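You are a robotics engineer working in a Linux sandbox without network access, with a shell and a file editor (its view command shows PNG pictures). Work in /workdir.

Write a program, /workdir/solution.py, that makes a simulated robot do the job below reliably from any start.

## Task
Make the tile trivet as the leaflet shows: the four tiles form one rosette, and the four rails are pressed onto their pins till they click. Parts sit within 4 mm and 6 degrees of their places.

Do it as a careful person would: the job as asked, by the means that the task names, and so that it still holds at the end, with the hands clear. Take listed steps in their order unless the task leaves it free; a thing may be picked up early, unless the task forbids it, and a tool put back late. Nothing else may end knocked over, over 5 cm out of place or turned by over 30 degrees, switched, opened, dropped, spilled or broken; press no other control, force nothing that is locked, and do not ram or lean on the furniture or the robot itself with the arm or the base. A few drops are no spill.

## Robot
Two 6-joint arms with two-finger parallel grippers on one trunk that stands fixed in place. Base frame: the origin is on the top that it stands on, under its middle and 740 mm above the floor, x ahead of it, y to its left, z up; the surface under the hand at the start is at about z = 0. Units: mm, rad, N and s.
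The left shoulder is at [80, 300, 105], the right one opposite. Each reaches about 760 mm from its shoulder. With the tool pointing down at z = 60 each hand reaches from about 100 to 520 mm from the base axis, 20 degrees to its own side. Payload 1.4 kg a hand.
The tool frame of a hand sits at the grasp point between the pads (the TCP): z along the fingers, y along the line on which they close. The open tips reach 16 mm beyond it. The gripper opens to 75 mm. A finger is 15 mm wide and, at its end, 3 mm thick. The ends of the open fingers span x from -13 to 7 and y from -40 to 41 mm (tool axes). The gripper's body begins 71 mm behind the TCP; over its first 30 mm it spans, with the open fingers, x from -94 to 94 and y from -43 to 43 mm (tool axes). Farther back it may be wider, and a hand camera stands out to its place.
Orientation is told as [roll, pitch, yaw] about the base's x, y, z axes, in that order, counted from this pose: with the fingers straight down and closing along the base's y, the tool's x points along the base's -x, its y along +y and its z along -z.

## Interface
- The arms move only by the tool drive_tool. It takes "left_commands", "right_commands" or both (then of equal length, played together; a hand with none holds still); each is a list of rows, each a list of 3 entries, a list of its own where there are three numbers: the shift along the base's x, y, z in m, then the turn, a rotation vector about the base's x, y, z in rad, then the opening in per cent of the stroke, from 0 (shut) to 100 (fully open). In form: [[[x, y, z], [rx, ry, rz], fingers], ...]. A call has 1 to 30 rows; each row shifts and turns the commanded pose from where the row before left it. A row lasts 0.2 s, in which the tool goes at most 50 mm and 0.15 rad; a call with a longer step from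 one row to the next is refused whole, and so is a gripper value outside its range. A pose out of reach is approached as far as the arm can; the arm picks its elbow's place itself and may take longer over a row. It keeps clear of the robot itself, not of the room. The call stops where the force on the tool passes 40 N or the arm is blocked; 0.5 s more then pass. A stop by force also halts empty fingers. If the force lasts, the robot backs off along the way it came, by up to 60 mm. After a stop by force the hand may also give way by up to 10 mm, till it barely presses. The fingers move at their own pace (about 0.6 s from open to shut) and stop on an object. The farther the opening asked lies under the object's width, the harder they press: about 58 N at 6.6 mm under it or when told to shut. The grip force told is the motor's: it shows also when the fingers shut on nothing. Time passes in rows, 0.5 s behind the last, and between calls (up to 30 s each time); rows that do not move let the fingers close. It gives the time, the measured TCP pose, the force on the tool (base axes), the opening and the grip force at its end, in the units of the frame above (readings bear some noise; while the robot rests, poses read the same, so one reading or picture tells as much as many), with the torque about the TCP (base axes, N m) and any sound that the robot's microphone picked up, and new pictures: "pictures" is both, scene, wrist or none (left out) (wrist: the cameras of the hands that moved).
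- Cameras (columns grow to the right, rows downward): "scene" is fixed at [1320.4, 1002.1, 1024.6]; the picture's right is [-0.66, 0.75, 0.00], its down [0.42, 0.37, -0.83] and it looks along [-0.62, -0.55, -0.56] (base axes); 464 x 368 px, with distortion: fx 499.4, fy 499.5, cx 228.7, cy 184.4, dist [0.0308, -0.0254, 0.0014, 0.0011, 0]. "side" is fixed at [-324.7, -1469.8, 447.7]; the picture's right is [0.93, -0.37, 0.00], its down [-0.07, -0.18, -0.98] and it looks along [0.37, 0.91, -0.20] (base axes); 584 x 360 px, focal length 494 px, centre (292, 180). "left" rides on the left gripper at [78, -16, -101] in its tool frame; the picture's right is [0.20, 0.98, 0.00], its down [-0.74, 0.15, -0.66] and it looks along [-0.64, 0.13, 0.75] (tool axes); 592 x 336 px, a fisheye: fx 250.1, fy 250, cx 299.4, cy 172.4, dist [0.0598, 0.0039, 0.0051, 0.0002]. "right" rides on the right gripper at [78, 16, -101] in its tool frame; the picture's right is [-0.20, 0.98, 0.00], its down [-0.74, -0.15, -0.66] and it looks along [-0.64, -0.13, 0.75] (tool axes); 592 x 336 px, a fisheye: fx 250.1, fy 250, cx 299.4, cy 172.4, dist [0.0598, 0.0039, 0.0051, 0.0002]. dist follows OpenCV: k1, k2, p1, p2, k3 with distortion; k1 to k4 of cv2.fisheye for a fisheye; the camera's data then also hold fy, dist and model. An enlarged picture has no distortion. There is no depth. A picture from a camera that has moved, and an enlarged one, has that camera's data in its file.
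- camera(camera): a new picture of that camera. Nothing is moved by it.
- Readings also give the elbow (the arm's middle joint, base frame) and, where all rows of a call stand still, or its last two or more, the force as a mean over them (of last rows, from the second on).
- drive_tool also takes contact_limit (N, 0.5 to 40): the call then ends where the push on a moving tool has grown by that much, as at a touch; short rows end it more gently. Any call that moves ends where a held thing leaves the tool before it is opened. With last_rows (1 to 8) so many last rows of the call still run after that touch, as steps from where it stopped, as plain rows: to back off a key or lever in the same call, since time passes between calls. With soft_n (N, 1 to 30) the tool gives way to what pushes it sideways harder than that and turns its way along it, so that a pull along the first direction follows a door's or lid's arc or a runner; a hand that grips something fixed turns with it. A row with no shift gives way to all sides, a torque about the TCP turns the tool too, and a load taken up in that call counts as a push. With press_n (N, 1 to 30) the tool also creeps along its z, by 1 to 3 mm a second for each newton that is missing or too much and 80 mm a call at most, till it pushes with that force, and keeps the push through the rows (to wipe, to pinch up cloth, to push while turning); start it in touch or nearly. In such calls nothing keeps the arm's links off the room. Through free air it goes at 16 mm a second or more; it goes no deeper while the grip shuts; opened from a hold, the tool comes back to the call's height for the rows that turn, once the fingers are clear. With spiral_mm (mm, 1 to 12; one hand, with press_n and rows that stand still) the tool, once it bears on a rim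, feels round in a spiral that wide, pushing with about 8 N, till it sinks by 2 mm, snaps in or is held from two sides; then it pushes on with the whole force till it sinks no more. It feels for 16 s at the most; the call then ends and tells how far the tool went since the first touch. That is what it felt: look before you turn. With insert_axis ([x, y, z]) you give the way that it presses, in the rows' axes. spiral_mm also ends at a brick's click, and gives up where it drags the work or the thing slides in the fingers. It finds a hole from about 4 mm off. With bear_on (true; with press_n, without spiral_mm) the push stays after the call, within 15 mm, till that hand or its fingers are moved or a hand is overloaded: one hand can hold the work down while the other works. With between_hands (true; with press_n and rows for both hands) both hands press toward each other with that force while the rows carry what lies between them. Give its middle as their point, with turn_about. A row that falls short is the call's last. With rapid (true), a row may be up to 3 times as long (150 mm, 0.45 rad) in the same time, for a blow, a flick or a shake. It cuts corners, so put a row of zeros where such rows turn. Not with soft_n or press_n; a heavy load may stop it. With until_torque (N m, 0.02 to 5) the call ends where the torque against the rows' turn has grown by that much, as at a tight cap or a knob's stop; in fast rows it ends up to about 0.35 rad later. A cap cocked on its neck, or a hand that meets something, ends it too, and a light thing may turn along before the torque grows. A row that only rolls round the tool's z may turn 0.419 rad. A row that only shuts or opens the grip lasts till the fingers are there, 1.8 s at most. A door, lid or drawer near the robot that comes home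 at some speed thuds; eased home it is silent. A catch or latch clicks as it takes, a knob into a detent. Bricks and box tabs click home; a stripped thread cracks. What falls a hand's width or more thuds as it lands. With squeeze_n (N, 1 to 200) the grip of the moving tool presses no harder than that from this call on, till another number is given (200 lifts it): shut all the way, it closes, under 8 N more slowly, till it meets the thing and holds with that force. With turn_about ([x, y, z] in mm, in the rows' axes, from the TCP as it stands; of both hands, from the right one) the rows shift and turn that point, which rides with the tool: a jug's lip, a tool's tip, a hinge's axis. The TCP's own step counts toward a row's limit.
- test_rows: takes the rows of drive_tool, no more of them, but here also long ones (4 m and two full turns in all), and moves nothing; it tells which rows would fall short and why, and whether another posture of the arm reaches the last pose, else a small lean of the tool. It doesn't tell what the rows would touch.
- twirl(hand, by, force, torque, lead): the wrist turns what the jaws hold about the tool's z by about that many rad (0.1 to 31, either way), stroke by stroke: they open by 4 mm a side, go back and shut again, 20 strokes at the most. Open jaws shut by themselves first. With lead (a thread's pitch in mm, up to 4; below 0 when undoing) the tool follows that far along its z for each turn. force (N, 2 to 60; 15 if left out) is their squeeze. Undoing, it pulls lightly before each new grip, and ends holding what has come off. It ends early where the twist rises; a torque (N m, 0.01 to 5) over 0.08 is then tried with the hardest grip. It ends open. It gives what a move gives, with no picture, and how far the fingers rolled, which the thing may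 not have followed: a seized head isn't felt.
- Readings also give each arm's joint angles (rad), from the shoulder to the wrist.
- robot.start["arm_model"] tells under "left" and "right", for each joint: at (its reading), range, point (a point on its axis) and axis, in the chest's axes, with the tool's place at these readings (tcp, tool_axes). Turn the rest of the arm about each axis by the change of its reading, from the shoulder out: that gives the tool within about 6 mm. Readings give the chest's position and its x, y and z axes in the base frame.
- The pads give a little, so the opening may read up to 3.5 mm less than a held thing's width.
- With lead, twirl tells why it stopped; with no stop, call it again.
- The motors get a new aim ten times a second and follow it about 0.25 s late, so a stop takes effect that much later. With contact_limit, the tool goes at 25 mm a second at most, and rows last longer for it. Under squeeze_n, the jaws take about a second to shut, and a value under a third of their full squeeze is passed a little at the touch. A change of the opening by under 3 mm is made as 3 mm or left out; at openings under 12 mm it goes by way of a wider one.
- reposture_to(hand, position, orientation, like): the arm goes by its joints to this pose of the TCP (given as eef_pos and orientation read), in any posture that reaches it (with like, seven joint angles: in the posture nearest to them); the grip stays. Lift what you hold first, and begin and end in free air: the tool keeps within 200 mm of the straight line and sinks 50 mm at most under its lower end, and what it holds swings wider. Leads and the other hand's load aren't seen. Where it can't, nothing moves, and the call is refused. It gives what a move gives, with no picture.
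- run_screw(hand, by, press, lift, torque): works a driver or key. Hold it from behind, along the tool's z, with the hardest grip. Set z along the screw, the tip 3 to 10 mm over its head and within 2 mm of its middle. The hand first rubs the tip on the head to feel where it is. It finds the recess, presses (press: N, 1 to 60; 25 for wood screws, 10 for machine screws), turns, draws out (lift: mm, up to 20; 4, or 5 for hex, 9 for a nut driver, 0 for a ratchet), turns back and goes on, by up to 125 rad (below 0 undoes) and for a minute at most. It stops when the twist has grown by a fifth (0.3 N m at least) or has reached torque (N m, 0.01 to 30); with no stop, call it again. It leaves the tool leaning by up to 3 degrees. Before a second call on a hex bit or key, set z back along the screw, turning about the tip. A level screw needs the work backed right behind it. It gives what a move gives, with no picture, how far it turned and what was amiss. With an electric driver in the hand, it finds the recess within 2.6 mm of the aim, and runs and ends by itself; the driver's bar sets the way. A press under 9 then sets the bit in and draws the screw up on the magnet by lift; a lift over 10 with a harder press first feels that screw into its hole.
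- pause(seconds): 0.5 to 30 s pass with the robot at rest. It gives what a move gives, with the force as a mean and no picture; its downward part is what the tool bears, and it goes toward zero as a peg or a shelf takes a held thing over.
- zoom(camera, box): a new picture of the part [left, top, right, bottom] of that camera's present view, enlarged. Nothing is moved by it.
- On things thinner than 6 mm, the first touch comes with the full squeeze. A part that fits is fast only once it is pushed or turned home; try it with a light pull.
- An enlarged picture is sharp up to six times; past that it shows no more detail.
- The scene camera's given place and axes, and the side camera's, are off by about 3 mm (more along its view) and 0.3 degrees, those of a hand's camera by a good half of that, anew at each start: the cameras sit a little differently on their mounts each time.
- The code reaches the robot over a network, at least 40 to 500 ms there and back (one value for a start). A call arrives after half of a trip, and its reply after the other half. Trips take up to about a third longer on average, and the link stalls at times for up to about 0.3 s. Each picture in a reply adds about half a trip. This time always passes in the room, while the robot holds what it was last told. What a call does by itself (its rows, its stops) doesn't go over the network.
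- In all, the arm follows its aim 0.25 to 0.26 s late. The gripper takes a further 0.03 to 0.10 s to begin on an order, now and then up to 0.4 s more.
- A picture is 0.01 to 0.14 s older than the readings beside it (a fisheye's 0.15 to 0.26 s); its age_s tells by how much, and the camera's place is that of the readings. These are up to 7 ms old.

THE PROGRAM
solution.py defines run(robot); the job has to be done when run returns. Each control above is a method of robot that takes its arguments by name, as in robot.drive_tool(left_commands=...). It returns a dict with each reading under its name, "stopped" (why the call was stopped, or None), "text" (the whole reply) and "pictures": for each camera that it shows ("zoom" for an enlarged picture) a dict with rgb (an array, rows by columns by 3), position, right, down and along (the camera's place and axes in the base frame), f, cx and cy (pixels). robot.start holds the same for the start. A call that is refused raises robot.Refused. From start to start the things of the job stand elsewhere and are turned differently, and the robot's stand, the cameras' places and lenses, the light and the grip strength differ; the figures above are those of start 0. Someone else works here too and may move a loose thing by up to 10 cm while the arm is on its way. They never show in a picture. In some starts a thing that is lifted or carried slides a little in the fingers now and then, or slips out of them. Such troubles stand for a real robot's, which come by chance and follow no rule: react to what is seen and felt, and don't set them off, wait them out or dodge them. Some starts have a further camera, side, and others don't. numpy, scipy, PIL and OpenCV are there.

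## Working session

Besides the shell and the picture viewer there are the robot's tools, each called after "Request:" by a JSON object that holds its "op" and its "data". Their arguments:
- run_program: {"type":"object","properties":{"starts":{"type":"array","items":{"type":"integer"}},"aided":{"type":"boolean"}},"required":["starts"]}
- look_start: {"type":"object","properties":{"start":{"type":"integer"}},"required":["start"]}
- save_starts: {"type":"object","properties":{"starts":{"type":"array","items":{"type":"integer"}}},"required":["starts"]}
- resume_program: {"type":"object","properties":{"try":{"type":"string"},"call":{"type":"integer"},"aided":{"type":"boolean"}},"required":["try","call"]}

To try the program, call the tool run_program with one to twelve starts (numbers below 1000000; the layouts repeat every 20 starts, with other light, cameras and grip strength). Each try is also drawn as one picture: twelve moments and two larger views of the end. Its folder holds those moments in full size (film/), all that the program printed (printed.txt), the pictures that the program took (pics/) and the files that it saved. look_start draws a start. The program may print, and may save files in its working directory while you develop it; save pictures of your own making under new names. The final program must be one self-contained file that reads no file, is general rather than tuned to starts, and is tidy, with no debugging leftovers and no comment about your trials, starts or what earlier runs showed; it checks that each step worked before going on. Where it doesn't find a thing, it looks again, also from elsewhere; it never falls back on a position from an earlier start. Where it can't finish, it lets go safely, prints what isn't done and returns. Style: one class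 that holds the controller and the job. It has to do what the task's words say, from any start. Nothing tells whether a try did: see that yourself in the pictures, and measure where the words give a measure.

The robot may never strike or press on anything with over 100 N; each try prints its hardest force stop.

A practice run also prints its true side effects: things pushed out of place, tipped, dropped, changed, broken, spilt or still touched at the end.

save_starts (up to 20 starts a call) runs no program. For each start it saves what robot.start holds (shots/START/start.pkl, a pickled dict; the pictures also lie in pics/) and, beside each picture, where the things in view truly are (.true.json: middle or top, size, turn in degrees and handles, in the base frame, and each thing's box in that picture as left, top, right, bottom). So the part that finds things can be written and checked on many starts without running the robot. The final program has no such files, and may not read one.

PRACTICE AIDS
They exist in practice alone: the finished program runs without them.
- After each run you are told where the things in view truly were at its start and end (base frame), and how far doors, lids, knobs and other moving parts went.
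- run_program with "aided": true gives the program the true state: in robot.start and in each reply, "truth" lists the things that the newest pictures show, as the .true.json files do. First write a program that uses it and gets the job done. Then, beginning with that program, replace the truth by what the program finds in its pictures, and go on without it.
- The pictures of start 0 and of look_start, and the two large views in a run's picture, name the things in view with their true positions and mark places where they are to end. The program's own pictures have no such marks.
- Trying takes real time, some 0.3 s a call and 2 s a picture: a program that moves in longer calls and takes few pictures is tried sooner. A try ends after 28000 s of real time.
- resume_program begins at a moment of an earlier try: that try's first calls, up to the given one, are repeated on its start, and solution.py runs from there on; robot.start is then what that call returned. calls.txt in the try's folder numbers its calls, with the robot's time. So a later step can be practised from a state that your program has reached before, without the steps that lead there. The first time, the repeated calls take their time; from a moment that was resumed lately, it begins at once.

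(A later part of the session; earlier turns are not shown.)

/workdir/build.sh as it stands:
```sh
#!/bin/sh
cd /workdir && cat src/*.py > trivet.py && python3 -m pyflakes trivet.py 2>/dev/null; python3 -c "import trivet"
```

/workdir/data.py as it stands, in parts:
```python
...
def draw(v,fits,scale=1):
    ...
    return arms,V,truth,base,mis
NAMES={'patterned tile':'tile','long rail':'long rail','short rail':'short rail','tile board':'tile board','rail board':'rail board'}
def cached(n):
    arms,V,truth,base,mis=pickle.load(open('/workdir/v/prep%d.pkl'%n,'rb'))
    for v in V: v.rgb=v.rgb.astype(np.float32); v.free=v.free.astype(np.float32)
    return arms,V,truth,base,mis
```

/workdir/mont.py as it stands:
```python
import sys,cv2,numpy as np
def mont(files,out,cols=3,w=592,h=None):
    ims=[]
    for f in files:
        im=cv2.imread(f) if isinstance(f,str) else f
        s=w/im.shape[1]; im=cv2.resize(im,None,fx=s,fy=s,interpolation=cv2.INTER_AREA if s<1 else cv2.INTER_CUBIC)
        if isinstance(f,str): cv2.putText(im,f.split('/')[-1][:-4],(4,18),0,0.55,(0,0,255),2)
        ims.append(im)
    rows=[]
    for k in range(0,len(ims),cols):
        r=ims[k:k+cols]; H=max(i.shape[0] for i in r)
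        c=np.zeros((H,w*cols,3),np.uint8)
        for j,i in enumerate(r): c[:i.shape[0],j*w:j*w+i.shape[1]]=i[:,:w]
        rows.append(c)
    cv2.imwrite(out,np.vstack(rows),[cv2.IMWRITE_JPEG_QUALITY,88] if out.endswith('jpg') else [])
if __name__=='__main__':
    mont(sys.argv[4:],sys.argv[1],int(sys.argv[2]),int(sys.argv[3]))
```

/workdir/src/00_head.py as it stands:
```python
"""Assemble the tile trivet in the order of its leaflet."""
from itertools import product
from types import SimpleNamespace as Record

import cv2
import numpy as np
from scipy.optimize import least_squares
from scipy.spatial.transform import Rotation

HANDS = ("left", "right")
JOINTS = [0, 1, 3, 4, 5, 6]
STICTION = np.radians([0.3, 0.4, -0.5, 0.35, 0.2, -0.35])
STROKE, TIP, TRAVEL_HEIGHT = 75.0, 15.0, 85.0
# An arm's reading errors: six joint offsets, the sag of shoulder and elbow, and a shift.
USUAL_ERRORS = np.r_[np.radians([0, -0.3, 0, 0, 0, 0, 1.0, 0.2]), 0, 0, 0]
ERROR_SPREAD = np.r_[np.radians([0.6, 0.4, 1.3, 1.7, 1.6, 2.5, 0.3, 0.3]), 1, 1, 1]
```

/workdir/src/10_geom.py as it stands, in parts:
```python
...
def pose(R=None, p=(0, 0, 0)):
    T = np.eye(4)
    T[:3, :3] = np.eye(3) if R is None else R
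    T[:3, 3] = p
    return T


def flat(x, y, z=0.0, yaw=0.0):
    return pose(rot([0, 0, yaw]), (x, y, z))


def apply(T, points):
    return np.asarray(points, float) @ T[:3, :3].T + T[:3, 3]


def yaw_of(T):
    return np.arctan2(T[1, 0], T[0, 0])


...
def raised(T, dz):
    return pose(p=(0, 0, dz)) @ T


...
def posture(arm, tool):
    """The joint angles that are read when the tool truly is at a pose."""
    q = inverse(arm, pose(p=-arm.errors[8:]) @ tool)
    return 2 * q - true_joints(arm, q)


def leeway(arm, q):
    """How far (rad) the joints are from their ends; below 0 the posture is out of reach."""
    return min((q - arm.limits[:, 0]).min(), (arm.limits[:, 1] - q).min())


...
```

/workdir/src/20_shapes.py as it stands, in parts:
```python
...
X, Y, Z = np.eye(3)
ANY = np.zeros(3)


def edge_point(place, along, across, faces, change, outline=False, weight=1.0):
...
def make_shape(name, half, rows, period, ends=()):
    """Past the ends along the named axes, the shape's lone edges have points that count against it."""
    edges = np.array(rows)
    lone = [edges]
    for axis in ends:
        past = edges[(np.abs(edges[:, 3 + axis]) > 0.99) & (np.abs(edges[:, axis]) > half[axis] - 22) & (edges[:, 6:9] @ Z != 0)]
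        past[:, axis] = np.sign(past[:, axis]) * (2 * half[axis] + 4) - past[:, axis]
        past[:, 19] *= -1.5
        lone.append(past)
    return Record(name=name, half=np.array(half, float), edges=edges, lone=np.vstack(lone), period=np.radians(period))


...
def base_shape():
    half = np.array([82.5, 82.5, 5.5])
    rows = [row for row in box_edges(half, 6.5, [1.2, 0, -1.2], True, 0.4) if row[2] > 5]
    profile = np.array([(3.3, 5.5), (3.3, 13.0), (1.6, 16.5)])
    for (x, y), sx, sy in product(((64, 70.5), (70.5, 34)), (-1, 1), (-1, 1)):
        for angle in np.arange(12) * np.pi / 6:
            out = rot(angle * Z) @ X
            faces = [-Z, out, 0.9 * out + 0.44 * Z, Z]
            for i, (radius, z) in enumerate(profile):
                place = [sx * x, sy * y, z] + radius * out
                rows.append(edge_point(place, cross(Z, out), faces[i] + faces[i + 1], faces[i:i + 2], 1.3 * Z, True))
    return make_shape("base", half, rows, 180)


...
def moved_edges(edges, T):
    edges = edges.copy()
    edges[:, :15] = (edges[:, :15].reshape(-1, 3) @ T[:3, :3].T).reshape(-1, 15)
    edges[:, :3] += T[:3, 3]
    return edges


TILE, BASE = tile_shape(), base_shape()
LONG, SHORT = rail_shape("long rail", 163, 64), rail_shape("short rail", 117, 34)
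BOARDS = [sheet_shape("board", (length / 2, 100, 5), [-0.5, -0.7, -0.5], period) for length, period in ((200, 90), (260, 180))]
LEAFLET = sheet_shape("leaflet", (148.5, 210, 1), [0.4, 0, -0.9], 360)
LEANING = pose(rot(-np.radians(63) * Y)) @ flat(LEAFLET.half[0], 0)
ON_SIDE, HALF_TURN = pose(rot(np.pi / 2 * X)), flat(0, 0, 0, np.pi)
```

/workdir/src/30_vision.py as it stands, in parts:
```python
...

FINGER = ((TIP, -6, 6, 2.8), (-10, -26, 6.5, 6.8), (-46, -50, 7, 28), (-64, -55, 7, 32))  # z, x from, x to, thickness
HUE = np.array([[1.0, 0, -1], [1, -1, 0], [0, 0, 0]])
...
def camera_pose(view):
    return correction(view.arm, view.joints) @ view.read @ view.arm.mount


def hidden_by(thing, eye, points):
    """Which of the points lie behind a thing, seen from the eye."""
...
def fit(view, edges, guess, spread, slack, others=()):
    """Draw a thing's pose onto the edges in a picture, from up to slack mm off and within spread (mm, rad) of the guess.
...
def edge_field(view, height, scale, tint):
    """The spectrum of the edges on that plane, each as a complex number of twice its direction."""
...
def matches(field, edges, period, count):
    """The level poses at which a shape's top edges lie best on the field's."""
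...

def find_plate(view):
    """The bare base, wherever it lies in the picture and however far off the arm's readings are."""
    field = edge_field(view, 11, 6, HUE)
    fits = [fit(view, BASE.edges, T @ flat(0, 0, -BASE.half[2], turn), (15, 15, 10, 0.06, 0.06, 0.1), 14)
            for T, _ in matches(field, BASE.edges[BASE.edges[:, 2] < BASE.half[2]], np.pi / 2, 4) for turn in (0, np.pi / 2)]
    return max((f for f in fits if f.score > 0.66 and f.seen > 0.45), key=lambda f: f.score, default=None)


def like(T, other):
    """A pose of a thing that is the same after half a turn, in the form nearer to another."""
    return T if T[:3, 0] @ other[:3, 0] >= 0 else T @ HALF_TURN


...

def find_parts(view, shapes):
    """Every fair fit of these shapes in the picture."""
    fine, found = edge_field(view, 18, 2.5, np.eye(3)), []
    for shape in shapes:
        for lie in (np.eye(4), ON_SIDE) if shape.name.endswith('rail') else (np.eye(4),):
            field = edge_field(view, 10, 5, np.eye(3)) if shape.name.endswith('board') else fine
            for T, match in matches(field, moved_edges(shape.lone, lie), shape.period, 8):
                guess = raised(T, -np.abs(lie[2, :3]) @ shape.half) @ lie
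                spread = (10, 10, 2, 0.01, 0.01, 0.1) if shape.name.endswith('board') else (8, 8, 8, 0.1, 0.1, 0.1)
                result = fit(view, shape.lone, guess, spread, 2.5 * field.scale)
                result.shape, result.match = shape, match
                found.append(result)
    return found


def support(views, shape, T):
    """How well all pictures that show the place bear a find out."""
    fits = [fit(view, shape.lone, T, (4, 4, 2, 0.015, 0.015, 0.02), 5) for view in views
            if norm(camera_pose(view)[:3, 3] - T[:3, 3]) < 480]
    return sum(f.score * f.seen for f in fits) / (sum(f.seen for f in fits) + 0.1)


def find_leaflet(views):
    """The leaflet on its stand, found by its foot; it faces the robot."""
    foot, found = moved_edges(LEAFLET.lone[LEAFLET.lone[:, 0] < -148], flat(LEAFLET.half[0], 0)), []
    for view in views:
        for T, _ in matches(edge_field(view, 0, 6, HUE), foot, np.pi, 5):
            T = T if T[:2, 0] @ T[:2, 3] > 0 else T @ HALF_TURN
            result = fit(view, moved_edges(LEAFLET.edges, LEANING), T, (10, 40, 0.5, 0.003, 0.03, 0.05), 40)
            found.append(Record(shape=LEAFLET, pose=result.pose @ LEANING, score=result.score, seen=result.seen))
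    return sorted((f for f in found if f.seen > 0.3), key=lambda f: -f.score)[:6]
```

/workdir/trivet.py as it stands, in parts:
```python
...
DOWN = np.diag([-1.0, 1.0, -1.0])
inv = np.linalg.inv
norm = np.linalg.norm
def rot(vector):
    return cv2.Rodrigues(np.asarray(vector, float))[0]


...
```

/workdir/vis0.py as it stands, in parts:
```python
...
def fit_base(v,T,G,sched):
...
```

```bash
cd /workdir
python3 - <<'E'
p='src/00_head.py'; s=open(p).read()
s=s.replace("from scipy.optimize import least_squares","from scipy.optimize import least_squares, linear_sum_assignment")
s=s.replace("STICTION = np.radians([0.3, 0.4, -0.5, 0.35, 0.2, -0.35])","STICTION = np.radians([0.15, 0.2, 0.25, 0.18, 0.1, 0.18])")
s=s.replace("STROKE, TIP, TRAVEL_HEIGHT = 75.0, 15.0, 85.0","STROKE, TIP, GRIP_DEPTH, HOVER, TRAVEL_HEIGHT = 75.0, 15.0, 7.0, 35.0, 68.0\nFINGER_BOX, WORK_BOX, WIDE_BOX = [110, 40, 490, 290], [110, 0, 490, 200], [70, 0, 530, 200]")
open(p,'w').write(s)

p='src/20_shapes.py'; s=open(p).read()
s=s.replace('''    return Record(name=name, half=np.array(half, float), edges=edges, lone=np.vstack(lone), period=np.radians(period))''',
'''    half = np.array(half, float)
    core = np.array(list(product(*(np.linspace(4 - h, h - 4, int(h / 5) + 1) for h in half[:2]), [0])))
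    corners = np.array(list(product((-1, 1), repeat=3))) * half
    return Record(name=name, half=half, edges=edges, lone=np.vstack(lone), period=np.radians(period), core=core, corners=corners)''')
s=s.replace("for (x, y), sx, sy in product(((64, 70.5), (70.5, 34)), (-1, 1), (-1, 1)):","for x, y in PINS:")
s=s.replace("place = [sx * x, sy * y, z]","place = [x, y, z]")
s=s.replace("ANY = np.zeros(3)\n","ANY = np.zeros(3)\nPINS = [(sx * x, sy * y) for (x, y), sx, sy in product(((64, 70.5), (70.5, 34)), (-1, 1), (-1, 1))]\n")
s+='''PIN = Record(half=np.array([3.3, 3.3, 5.5]))

# The leaflet's steps: each part and its place on the base, whose frame lies in the middle of its plate.
# The tiles are pushed tight into the corner of the first two rails.
STEPS = [(LONG, flat(0, 70.5, 12)), (SHORT, flat(-70.5, 0, 12, np.pi / 2)),
         (TILE, flat(-30.5, 30.5, 10.5, np.pi / 2)), (TILE, flat(27.5, 30.5, 10.5)),
         (TILE, flat(-30.5, -27.5, 10.5, np.pi)), (TILE, flat(27.5, -27.5, 10.5, -np.pi / 2)),
         (SHORT, flat(70.5, 0, 12, np.pi / 2)), (LONG, flat(0, -70.5, 12))]


def thing(shape, T):
    return Record(shape=shape, pose=T)


def carried(T, things):
    return [thing(part.shape, T @ part.pose) for part in things]


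def outside(box, points):
    """How far each point lies outside a thing's box; below 0 it is inside."""
    return (np.abs(apply(inv(box.pose), points)) - box.shape.half).max(axis=-1)


def overlap(a, b):
    return min(outside(a, apply(b.pose, b.shape.core)).min(), outside(b, apply(a.pose, a.shape.core)).min()) < 0


def apart(shape, a, b):
    """How far a shape's corners go from one pose to another."""
    return norm(apply(a, shape.corners) - apply(b, shape.corners), axis=1).max()


def upright(shape, T):
    """A rail is the same after half a turn about its length: the form of its pose with z or y up."""
    return T @ ON_SIDE @ ON_SIDE if shape is not TILE and T[2, 1] + T[2, 2] < 0 else T


def on_side(part):
    return part.pose[2, 1] > part.pose[2, 2]
'''
open(p,'w').write(s)

p='src/30_vision.py'; s=open(p).read()
a=s.index('def find_plate'); b=s.index('def like')
s=s[:a]+'''def fit_base(view, fitted, guess, spread, slack, others=()):
    """Fit the base together with the parts on it."""
    eye = apply(inv(guess), camera_pose(view)[:3, 3])
    edges = [BASE.edges] + [moved_edges(part.shape.edges, part.pose) for part in fitted]
    for part, rows in zip(fitted, edges[1:]):
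        rows[:, 19] *= 0.4 if part.shape is TILE else 1
    edges = np.vstack(edges)
    for part in fitted:
        covered = (edges[:, 18] > 0) & (outside(part, edges[:, :3]) < 2)
        edges = edges[~covered & ~hidden_by(part, eye, edges[:, :3])]
    return fit(view, edges, guess, spread, slack, others)


def find_base(view, fitted=(), others=()):
    """The base, wherever it lies in the picture and however far off the arm's readings are."""
    outline = BASE.edges[BASE.edges[:, 2] < BASE.half[2]]
    guesses = [T @ flat(0, 0, -BASE.half[2], quarter * np.pi / 2) for quarter in range(4 if fitted else 2)
               for T, _ in matches(edge_field(view, 11, 6, HUE), outline, np.pi / 2, 4)]
    for part in fitted[:3:2]:
        field = edge_field(view, 22, 2.5, np.eye(3))
        guesses += [raised(T, -part.shape.half[2]) @ turn @ inv(part.pose) for turn in (np.eye(4), HALF_TURN)
                    for T, _ in matches(field, part.shape.edges, part.shape.period, 6)]
    fits = [fit_base(view, fitted, T, (15, 15, 10, 0.06, 0.06, 0.1), 14, others) for T in guesses]
    return max((f for f in fits if f.score > 0.64 and f.seen > 0.45), key=lambda f: f.score, default=None)


'''+s[b:]
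s=s[:s.index('def find_parts')]+'''def support(views, shape, T):
    """How well all pictures that show the place bear a find out."""
    fits = [fit(view, shape.lone, T, (4, 4, 2, 0.015, 0.015, 0.02), 5) for view in views
            if norm(camera_pose(view)[:3, 3] - T[:3, 3]) < 480]
    return sum(f.score * f.seen for f in fits) / (sum(f.seen for f in fits) + 0.1)


def candidates(views, shapes, known, height, scale, spread):
    """Every fair fit of these shapes in the pictures that doesn't run into a known thing."""
    found = []
    for view in views:
        field = edge_field(view, height, scale, np.eye(3))
        for shape, lie in [(shape, np.eye(4)) for shape in shapes] + [(s, ON_SIDE) for s in shapes if s is LONG or s is SHORT]:
            for T, _ in matches(field, moved_edges(shape.lone, lie), shape.period, 16):
                result = fit(view, shape.lone, raised(T, -np.abs(lie[2, :3]) @ shape.half) @ lie, spread, 2.5 * scale)
                result.shape, foot = shape, apply(result.pose, shape.corners)[:, 2].min()
                if (result.score > 0.55 and result.seen > (0.7 if scale < 4 else 0.35) and -5 < foot < 30
                        and not any(overlap(result, other) for other in known)):
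                    result.merit = result.score + support([v for v in views if v.arm is view.arm], shape, result.pose)
                    found.append(result)
    return found


def select(found, wanted, known, least):
    """The best finds that leave each other room, one for each of the wanted shapes at the most."""
    chosen = []
    for find in sorted(found, key=lambda f: -f.merit):
        room = sum(shape is find.shape for shape in wanted) > sum(other.shape is find.shape for other in chosen)
        if room and find.merit > least and not any(overlap(find, other) for other in chosen + known):
            chosen.append(find)
    return chosen


def find_boards(views, base):
    """The two boards; each looks much like a piece of the other, so they are chosen as a pair."""
    found = candidates(views, BOARDS, [base], 10, 5, (10, 10, 2, 0.01, 0.01, 0.1))
    pairs = [select(found, [second], [best], 1.1) + [best]
             for first, second in (BOARDS, BOARDS[::-1]) for best in select(found, [first], [], 1.1)]
    return max(pairs, key=lambda pair: sum(board.merit for board in pair), default=[])


def find_leaflet(views):
    """The leaflet on its stand, which faces the robot, found by its foot."""
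    foot, found = moved_edges(LEAFLET.lone[LEAFLET.lone[:, 0] < -148], flat(LEAFLET.half[0], 0)), []
    for view in views:
        for T, _ in matches(edge_field(view, 0, 6, HUE), foot, np.pi, 5):
            T = T if T[:2, 0] @ T[:2, 3] > 0 else T @ HALF_TURN
            result = fit(view, moved_edges(LEAFLET.edges, LEANING), T, (10, 40, 0.5, 0.003, 0.03, 0.05), 40)
            found.append(Record(shape=LEAFLET, pose=result.pose @ LEANING, merit=(result.score - 0.4) * result.seen))
    return select(found, [LEAFLET], [], 0.12)
'''
open(p,'w').write(s)
E
cat > src/40_plan.py <<'E'

# ---------------------------------------------------------------- planning

UNREACHABLE = 1000.0
LEANS = np.radians([0, 8, -8, 16, -16, 24, -24])


def finger_points(gap, spare):
    """Points on the fingers, with room to spare round them."""
    rings = [a + s * (b - a) for a, b in zip(FINGER, FINGER[1:]) for s in np.linspace(0, 1, 6)]
    return np.array([(x, side * (gap / 2 + y), z) for side in (-1, 1) for z, x0, x1, thick in rings
                     for x in np.linspace(x0 - spare, x1 + spare, 4) for y in (0, thick + spare)])


BODY = np.array(list(product(np.linspace(-102, 102, 9), (-50, 0, 50), (-64, -130))))


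def clearance(points, things):
    return min([points[:, 2].min()] + [outside(other, points).min() for other in things])


def strain(arm, tool, points, things):
    """How awkward a tool pose is, with the way down to it: near the joints' ends, the arm's own column or some thing."""
    room = min(leeway(arm, posture(arm, T)) for T in (tool, raised(tool, HOVER)))
    camera, wrist = norm(apply(tool, [arm.mount[:3, 3] * [1.15, 1.25, 1], (-44, 0, -65)])[:, :2] - arm.points[0][:2], axis=1)
    if room < 0.03 or camera < 84 or wrist < 145:
        return UNREACHABLE
    tight = max(0.0, 1 - clearance(apply(tool, points), things))
    return max(0.0, 1 - room / 0.25) ** 2 * 2 + max(0.0, 1 - (wrist - 145) / 40) ** 2 + min(3 * tight, 40)


def grips(shape, lie, shifts, depth=GRIP_DEPTH):
    """Ways to hold a thing that lies so, with the fingers closing along y: the tool's pose on it, and a cost."""
    top = np.abs(lie[2, :3]) @ shape.half
    for turn, lean, shift in product((0, np.pi), LEANS, shifts):
        R = rot(turn * Z) @ rot(lean * Y) @ DOWN
        tip = np.array([shift, 0, top - depth + 5 * abs(np.sin(lean))])
        yield inv(lie) @ pose(R, tip - TIP * R[:, 2]), (lean / 0.2) ** 2 + (shift / 14) ** 2


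def width_of(shape, grip):
    return 2 * np.abs(grip[:3, 1]) @ shape.half


def takes(arms, part, lie, things):
    """The ways to pick a part up, as moves that have no goal yet."""
    points = np.vstack([finger_points(2 * np.abs(lie[1, :3]) @ part.shape.half + 13, 2.5), BODY])
    things = [other for other in things if other is not part]
    moves = [Record(arm=arm, part=part, grip=grip, cost=cost + strain(arm, part.pose @ grip, points, things))
             for arm in arms for grip, cost in grips(part.shape, lie, (0, 14, -14) if part.shape is TILE else (0, 16, -16))]
    return sorted((move for move in moves if move.cost < UNREACHABLE), key=lambda move: move.cost)


def best_move(moves, goals, things):
    """The cheapest of these moves when it has to end at one of the goals."""
    best = Record(cost=UNREACHABLE)
    for move, goal in product(moves, goals):
        if move.cost < best.cost:
            points = np.vstack([finger_points(width_of(move.part.shape, move.grip) + 4, 0.5), BODY])
            cost = move.cost + strain(move.arm, goal @ move.grip, points, things)
            if cost < best.cost:
                best = Record(arm=move.arm, part=move.part, grip=move.grip, goal=goal, cost=cost)
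    return best


def free_spots(arms, shape, things):
    """Poses between the shoulders where a part can rest with room for the fingers, the roomiest first."""
    shoulders = np.array([arm.points[0] for arm in arms])
    spots = [(x, y, yaw) for x in shoulders[0, 0] + np.arange(90, 340, 20) for y in np.arange(*sorted(shoulders[:, 1]), 20)
             for yaw in np.arange(0, np.pi, np.pi / 6)]
    x, y, yaw = np.array(spots).T[..., None]
    outline = (shape.core[:, 0] + 1j * shape.core[:, 1]) * np.exp(1j * yaw) + x + 1j * y
    points = np.dstack([outline.real, outline.imag, np.full(outline.shape, 5.0)])
    room, level = np.full(len(spots), 45.0), np.zeros(len(spots))
    for other in things:
        if other.shape.name == "board":
            inside = -(np.abs(apply(inv(other.pose), points)) - other.shape.half)[..., :2].max(axis=(1, 2))
            level[inside > 5] = 2 * other.shape.half[2]
            room = np.minimum(room, np.where(inside > 5, 20 + inside / 2, outside(other, points).min(axis=1) + 5))
        elif other.shape is not LEAFLET:
            room = np.minimum(room, outside(other, points + [0, 0, other.pose[2, 3] - 5]).min(axis=1))
    order = np.argsort(-room + np.abs(y[:, 0]) / 40)
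    return [flat(*spots[i][:2], level[i] + shape.half[2], spots[i][2]) for i in order if room[i] > 18]
E
sed -i 's/^FINGER = ((TIP, -6, 6, 2.8), (-10, -26, 6.5, 6.8), (-46, -50, 7, 28), (-64, -55, 7, 32))  # z, x from, x to, thickness/# Sections of a finger: z, x from, x to, thickness.\nFINGER = np.array([(TIP, -6, 6, 2.8), (-10, -26, 6.5, 6.8), (-46, -50, 7, 28), (-64, -55, 7, 32)])/' src/30_vision.py
./build.sh; sed -i 's/find_plate/find_base/' data.py
cat > t11.py <<'E'
from data import *
import time,sys
for n in map(int,sys.argv[1:]) if sys.argv[1:] else range(20,40):
    arms,V,truth,base,mis=cached(n); t0=time.time()
    B=thing(BASE,base)
    boards=find_boards(V,B); leaf=find_leaflet(V); t1=time.time()
    wanted=[s for s,_ in STEPS]
    F=candidates(V,(TILE,LONG,SHORT),[B],18,2.5,(8,8,8,.1,.1,.1))
    parts=select(F,wanted,[],1.2)
    out=[]
    for f in boards+parts:
        c=[x for x in truth if (f.shape.name in x['name'] and (f.shape.name=='board')==('board' in x['name']))]
        x=min(c,key=lambda x:norm(f.pose[:3,3]-x['centre']))
        out.append('%s %.0f(%.2f)'%(f.shape.name[:5],norm(f.pose[:3,3]-x['centre']),f.merit))
    extra=select(F,wanted,parts,0.)
    print(n,'%.1f %.1f'%(t1-t0,time.time()-t1),len(leaf),len(parts),' '.join(out),'| next',['%s %.2f'%(f.shape.name[:5],f.merit) for f in extra[:2]],flush=True)
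    pickle.dump(([(f.shape.name,f.shape.half,f.pose) for f in boards+leaf+parts]),open('v/things%d.pkl'%n,'wb'))
E
python3 t11.py
```

```text
20 4.0 9.3 1 8 board 1(1.84) board 2(1.77) tile 4(1.94) tile 5(1.93) tile 4(1.85) long  3(1.82) tile 3(1.81) short 1(1.76) long  1(1.74) short 2(1.61) | next ['tile 1.00', 'long  1.00']
21 2.9 7.9 1 8 board 2(1.36) board 2(1.55) tile 5(1.92) tile 4(1.92) tile 3(1.91) tile 2(1.91) short 2(1.78) long  2(1.73) short 2(1.72) long  2(1.66) | next ['short 1.03', 'short 0.94']
22 3.8 7.7 1 8 board 2(1.65) board 2(1.91) tile 5(1.95) tile 3(1.94) tile 3(1.93) tile 4(1.93) long  2(1.77) long  2(1.77) short 2(1.75) short 2(1.74) | next ['short 1.16']
23 3.5 7.6 1 8 board 1(1.51) board 2(1.88) tile 6(1.86) tile 1(1.83) tile 2(1.82) short 1(1.80) long  2(1.77) tile 4(1.77) long  3(1.74) short 2(1.68) | next ['tile 1.77', 'short 1.18']
24 4.2 7.9 1 8 board 0(1.63) board 1(1.91) tile 2(1.92) tile 3(1.91) tile 3(1.90) tile 1(1.79) short 2(1.77) long  4(1.77) long  2(1.72) short 3(1.71) | next ['short 0.95', 'long  0.86']
25 3.0 8.2 1 8 board 1(1.38) board 3(1.78) tile 2(1.87) tile 4(1.86) tile 4(1.84) tile 5(1.80) long  1(1.78) long  3(1.76) short 2(1.64) short 2(1.61) | next ['tile 1.03', 'short 0.95']
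26 3.4 8.0 1 8 board 2(1.74) board 2(1.85) tile 2(1.92) tile 3(1.91) tile 3(1.87) tile 1(1.84) long  2(1.80) long  1(1.76) short 1(1.74) short 1(1.71) | next ['long  1.17', 'short 1.07']
27 2.9 7.3 1 8 board 3(1.69) board 2(1.69) tile 3(1.94) tile 2(1.93) tile 3(1.90) tile 3(1.87) short 2(1.79) short 3(1.71) long  3(1.71) long  2(1.65) | next ['long  1.25', 'short 1.19']
28 3.5 7.5 1 8 board 2(1.83) board 3(1.63) tile 4(1.94) tile 3(1.91) tile 3(1.90) tile 2(1.87) short 2(1.82) long  1(1.78) long  1(1.75) short 2(1.74) | next []
29 3.1 7.5 1 8 board 2(1.86) board 2(1.86) tile 3(1.91) tile 1(1.88) tile 3(1.87) tile 5(1.84) long  4(1.83) short 2(1.74) long  3(1.70) short 3(1.66) | next ['long  1.22', 'long  0.98']
30 3.3 7.3 1 8 board 3(1.70) board 1(1.80) tile 3(1.93) tile 3(1.91) tile 1(1.89) tile 4(1.86) long  2(1.73) short 6(1.68) long  2(1.53) short 12(1.38) | next ['long  1.36', 'short 1.03']
31 2.8 7.2 1 8 board 3(1.57) board 1(1.46) tile 5(1.92) tile 2(1.92) tile 3(1.90) tile 4(1.90) short 3(1.78) long  2(1.73) long  2(1.68) short 4(1.48) | next ['short 1.09', 'long  0.98']
32 2.9 7.6 1 8 board 2(1.50) board 2(1.62) tile 3(1.90) tile 4(1.89) tile 4(1.85) tile 3(1.83) long  2(1.78) long  4(1.67) short 2(1.66) short 4(1.64) | next ['tile 1.02', 'short 0.96']
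33 3.1 7.2 1 8 board 3(1.88) board 6(1.76) tile 4(1.89) tile 2(1.87) long  1(1.78) tile 4(1.75) tile 2(1.75) long  3(1.71) short 1(1.66) short 1(1.65) | next ['tile 1.71', 'long  1.16']
34 3.0 7.7 1 8 board 1(1.65) board 1(1.64) tile 1(1.91) tile 4(1.90) tile 3(1.89) tile 5(1.89) long  2(1.78) long  1(1.74) short 2(1.71) short 3(1.69) | next ['short 1.15', 'tile 0.95']
35 3.4 7.7 1 8 board 3(1.71) board 1(1.76) tile 3(1.92) tile 5(1.92) tile 3(1.91) tile 2(1.83) short 3(1.77) short 2(1.74) long  2(1.69) long  5(1.63) | next ['long  1.39', 'short 1.12']
36 3.4 7.5 1 8 board 1(1.62) board 2(1.82) tile 3(1.91) tile 2(1.90) tile 5(1.89) tile 3(1.87) short 2(1.81) long  2(1.81) long  1(1.77) short 1(1.74) | next ['tile 1.86', 'long  1.17']
37 3.6 7.6 1 8 board 1(1.90) board 2(1.72) tile 4(1.91) tile 5(1.90) tile 2(1.87) tile 4(1.82) long  2(1.79) long  2(1.79) short 1(1.76) short 1(1.69) | next ['long  1.27', 'tile 1.03']
38 3.1 7.4 1 8 board 1(1.54) board 1(1.89) tile 4(1.91) tile 3(1.89) tile 4(1.87) tile 6(1.79) long  2(1.78) long  2(1.74) short 3(1.70) short 1(1.55) | next ['long  1.09', 'short 0.91']
39 3.3 8.1 1 8 board 1(1.35) board 3(1.89) tile 3(1.90) tile 3(1.90) tile 2(1.89) tile 5(1.87) long  2(1.81) long  1(1.79) short 1(1.72) short 2(1.68) | next ['long  1.10', 'long  1.01']
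```

```bash
cd /workdir && cat > t12.py <<'E'
from data import *
from mont import mont
ims=[]
for n in (23,33,36,30):
    arms,V,truth,base,mis=cached(n)
    F=[]
    for v in V:
        G=candidates([v],(TILE,) if n!=30 else (SHORT,),[thing(BASE,base)],18,2.5,(8,8,8,.1,.1,.1))
        G=select(G,[TILE,SHORT]*5,[],1.2)
        for g in G: g.v=v
        F+=G
    print(n,[(x['name'][:5],x['centre'],x['yaw'],x['tilt']) for x in truth if ('patterned' if n!=30 else 'short') in x['name']])
    for f in F: print('   ',V.index(f.v),f.pose[:3,3],round(np.degrees(yaw_of(f.pose))),f.pose[2,:3],round(f.score,2),round(f.seen,2))
    if n==30:
        for v in V[len(V)//2:][:6]: ims.append(draw(v,[f for f in F if f.v is v]))
mont(ims,'v/m.jpg',3,480)
E
sed -i 's/V.index(f.v)/[v is f.v for v in V].index(True)/' t12.py; python3 t12.py
```

```text
23 [('patte', [468.0, 265.0, 5.0], 78.0, 0), ('patte', [206.0, 213.0, 10.0], 178.0, 11), ('patte', [342.0, 328.0, 15.0], 56.0, 0), ('patte', [444.0, 179.0, 12.0], 170.0, 12)]
    0 [344.4  326.55  11.22] 57 [0.01 0.01 1.  ] 0.94 1.0
    1 [342.88 327.21  13.21] 56 [-0.    0.01  1.  ] 0.95 1.0
    1 [444.38 179.81  11.65] 169 [0.2  0.02 0.98] 0.94 1.0
    1 [463.03 264.68   9.04] 77 [-0.01  0.02  1.  ] 0.92 1.0
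    1 [205.81 211.31   6.69] 177 [-0.16 -0.01  0.99] 0.92 1.0
    2 [343.56 329.26  12.57] 56 [-0.01  0.    1.  ] 0.94 1.0
    2 [446.41 180.66  10.57] 168 [0.19 0.03 0.98] 0.93 1.0
    2 [461.47 263.23   9.77] 78 [-0.02  0.02  1.  ] 0.92 1.0
    2 [205.99 213.69   9.03] 178 [-0.05  0.01  1.  ] 0.85 1.0
    3 [446.57 179.95  10.73] 169 [0.21 0.04 0.98] 0.93 1.0
    4 [467.27 263.8    5.13] 78 [-0.02  0.02  1.  ] 0.89 1.0
    4 [447.24 181.66   7.03] 163 [0.12 0.1  0.99] 0.84 1.0
    5 [467.36 264.85   5.08] 78 [0.03 0.02 1.  ] 0.94 1.0
    5 [446.69 176.87   7.11] 169 [0.21 0.03 0.98] 0.94 0.88
    5 [342.25 327.03  12.31] 56 [0.   0.03 1.  ] 0.71 1.0
    9 [206.63 212.33  12.61] 179 [-0.15 -0.01  0.99] 0.91 1.0
33 [('patte', [197.0, 232.0, 15.0], 134.0, 0), ('patte', [202.0, 123.0, 11.0], 122.0, 9), ('patte', [315.0, 224.0, 15.0], 150.0, 0), ('patte', [420.0, 138.0, 14.0], 26.0, 15)]
    1 [318.58 226.01  12.81] 150 [ 0.01 -0.02  1.  ] 0.93 1.0
    1 [203.89 124.52   7.87] 121 [-0.02 -0.16  0.99] 0.87 1.0
    1 [199.3  235.04  12.29] 134 [0.03 0.   1.  ] 0.75 1.0
    2 [317.91 226.33  13.22] 150 [-0.01 -0.01  1.  ] 0.95 1.0
    2 [198.13 235.34  13.12] 134 [0.01 0.01 1.  ] 0.93 1.0
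    2 [202.61 124.06   8.86] 121 [-0.04 -0.11  0.99] 0.92 1.0
    3 [316.23 226.13  12.73] 149 [-0.01  0.    1.  ] 0.94 0.99
    3 [421.16 138.67  12.2 ] 25 [0.04 0.22 0.97] 0.9 1.0
    4 [315.72 224.89  11.68] 150 [-0. -0.  1.] 0.97 1.0
    4 [421.31 137.39   7.86] 29 [-0.02  0.13  0.99] 0.8 1.0
    8 [203.17 123.39  11.91] 122 [-0.03 -0.14  0.99] 0.93 1.0
    9 [201.64 123.81  12.79] 122 [-0.03 -0.13  0.99] 0.97 1.0
    9 [196.91 237.34  16.07] 135 [ 0.01 -0.    1.  ] 0.91 1.0
    10 [420.46 134.98  15.19] 20 [0.04 0.2  0.98] 0.89 1.0
36 [('patte', [196.0, 281.0, 10.0], 63.0, 8), ('patte', [263.0, 167.0, 14.0], 37.0, 12), ('patte', [364.0, 365.0, 15.0], -98.0, 0), ('patte', [364.0, 212.0, 15.0], -35.0, 0)]
    0 [367.05 367.64  13.17] -98 [-0.01 -0.    1.  ] 0.96 1.0
    1 [365.37 212.18  13.33] -35 [-0.01  0.01  1.  ] 0.97 1.0
    1 [365.17 367.28  14.07] -98 [-0. -0.  1.] 0.96 1.0
    1 [263.76 165.1    9.64] 37 [0.12 0.18 0.98] 0.96 1.0
    1 [195.24 280.65   7.69] 63 [ 0.06 -0.05  1.  ] 0.94 1.0
    2 [365.   213.61  13.33] -35 [ 0. -0.  1.] 0.96 1.0
    2 [195.17 282.71   7.76] 64 [ 0.06 -0.1   0.99] 0.96 1.0
    2 [263.17 167.13  10.97] 36 [0.08 0.15 0.98] 0.96 1.0
    2 [365.66 369.52  12.12] -98 [-0.  0.  1.] 0.95 1.0
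    3 [263.12 168.48  11.54] 37 [0.11 0.16 0.98] 0.95 1.0
    4 [364.2  213.43  11.79] -35 [-0.   -0.01  1.  ] 0.96 1.0
    5 [365.   366.45  12.9 ] -98 [0.01 0.   1.  ] 0.97 1.0
    8 [261.4  165.61  15.46] 37 [0.11 0.17 0.98] 0.95 1.0
    9 [261.29 167.41  15.63] 37 [0.11 0.16 0.98] 0.95 1.0
30 [('short', [348.0, -222.0, 17.0], -24.0, 0), ('short', [208.0, -151.0, 17.0], -29.0, 0)]
    2 [ 207.09 -156.9    16.92] 60 [-0.02 -0.03  1.  ] 0.87 1.0
    3 [ 207.48 -153.91   18.4 ] 60 [-0.02 -0.01  1.  ] 0.84 1.0
    7 [ 219.35 -138.06   11.29] 58 [0.1  0.22 0.97] 0.78 0.97
    7 [ 365.75 -215.28   12.59] 68 [ 0.12 -0.09  0.99] 0.71 1.0
    8 [ 207.36 -135.96   18.86] 59 [0.06 0.02 1.  ] 0.93 1.0
    8 [ 344.88 -210.56   17.42] 64 [0.04 0.02 1.  ] 0.86 1.0
    9 [ 198.53 -135.35   14.16] 60 [ 0.09 -0.09  0.99] 0.91 0.7
    10 [ 346.68 -209.2    13.35] 65 [0.08 0.02 1.  ] 0.83 1.0
```

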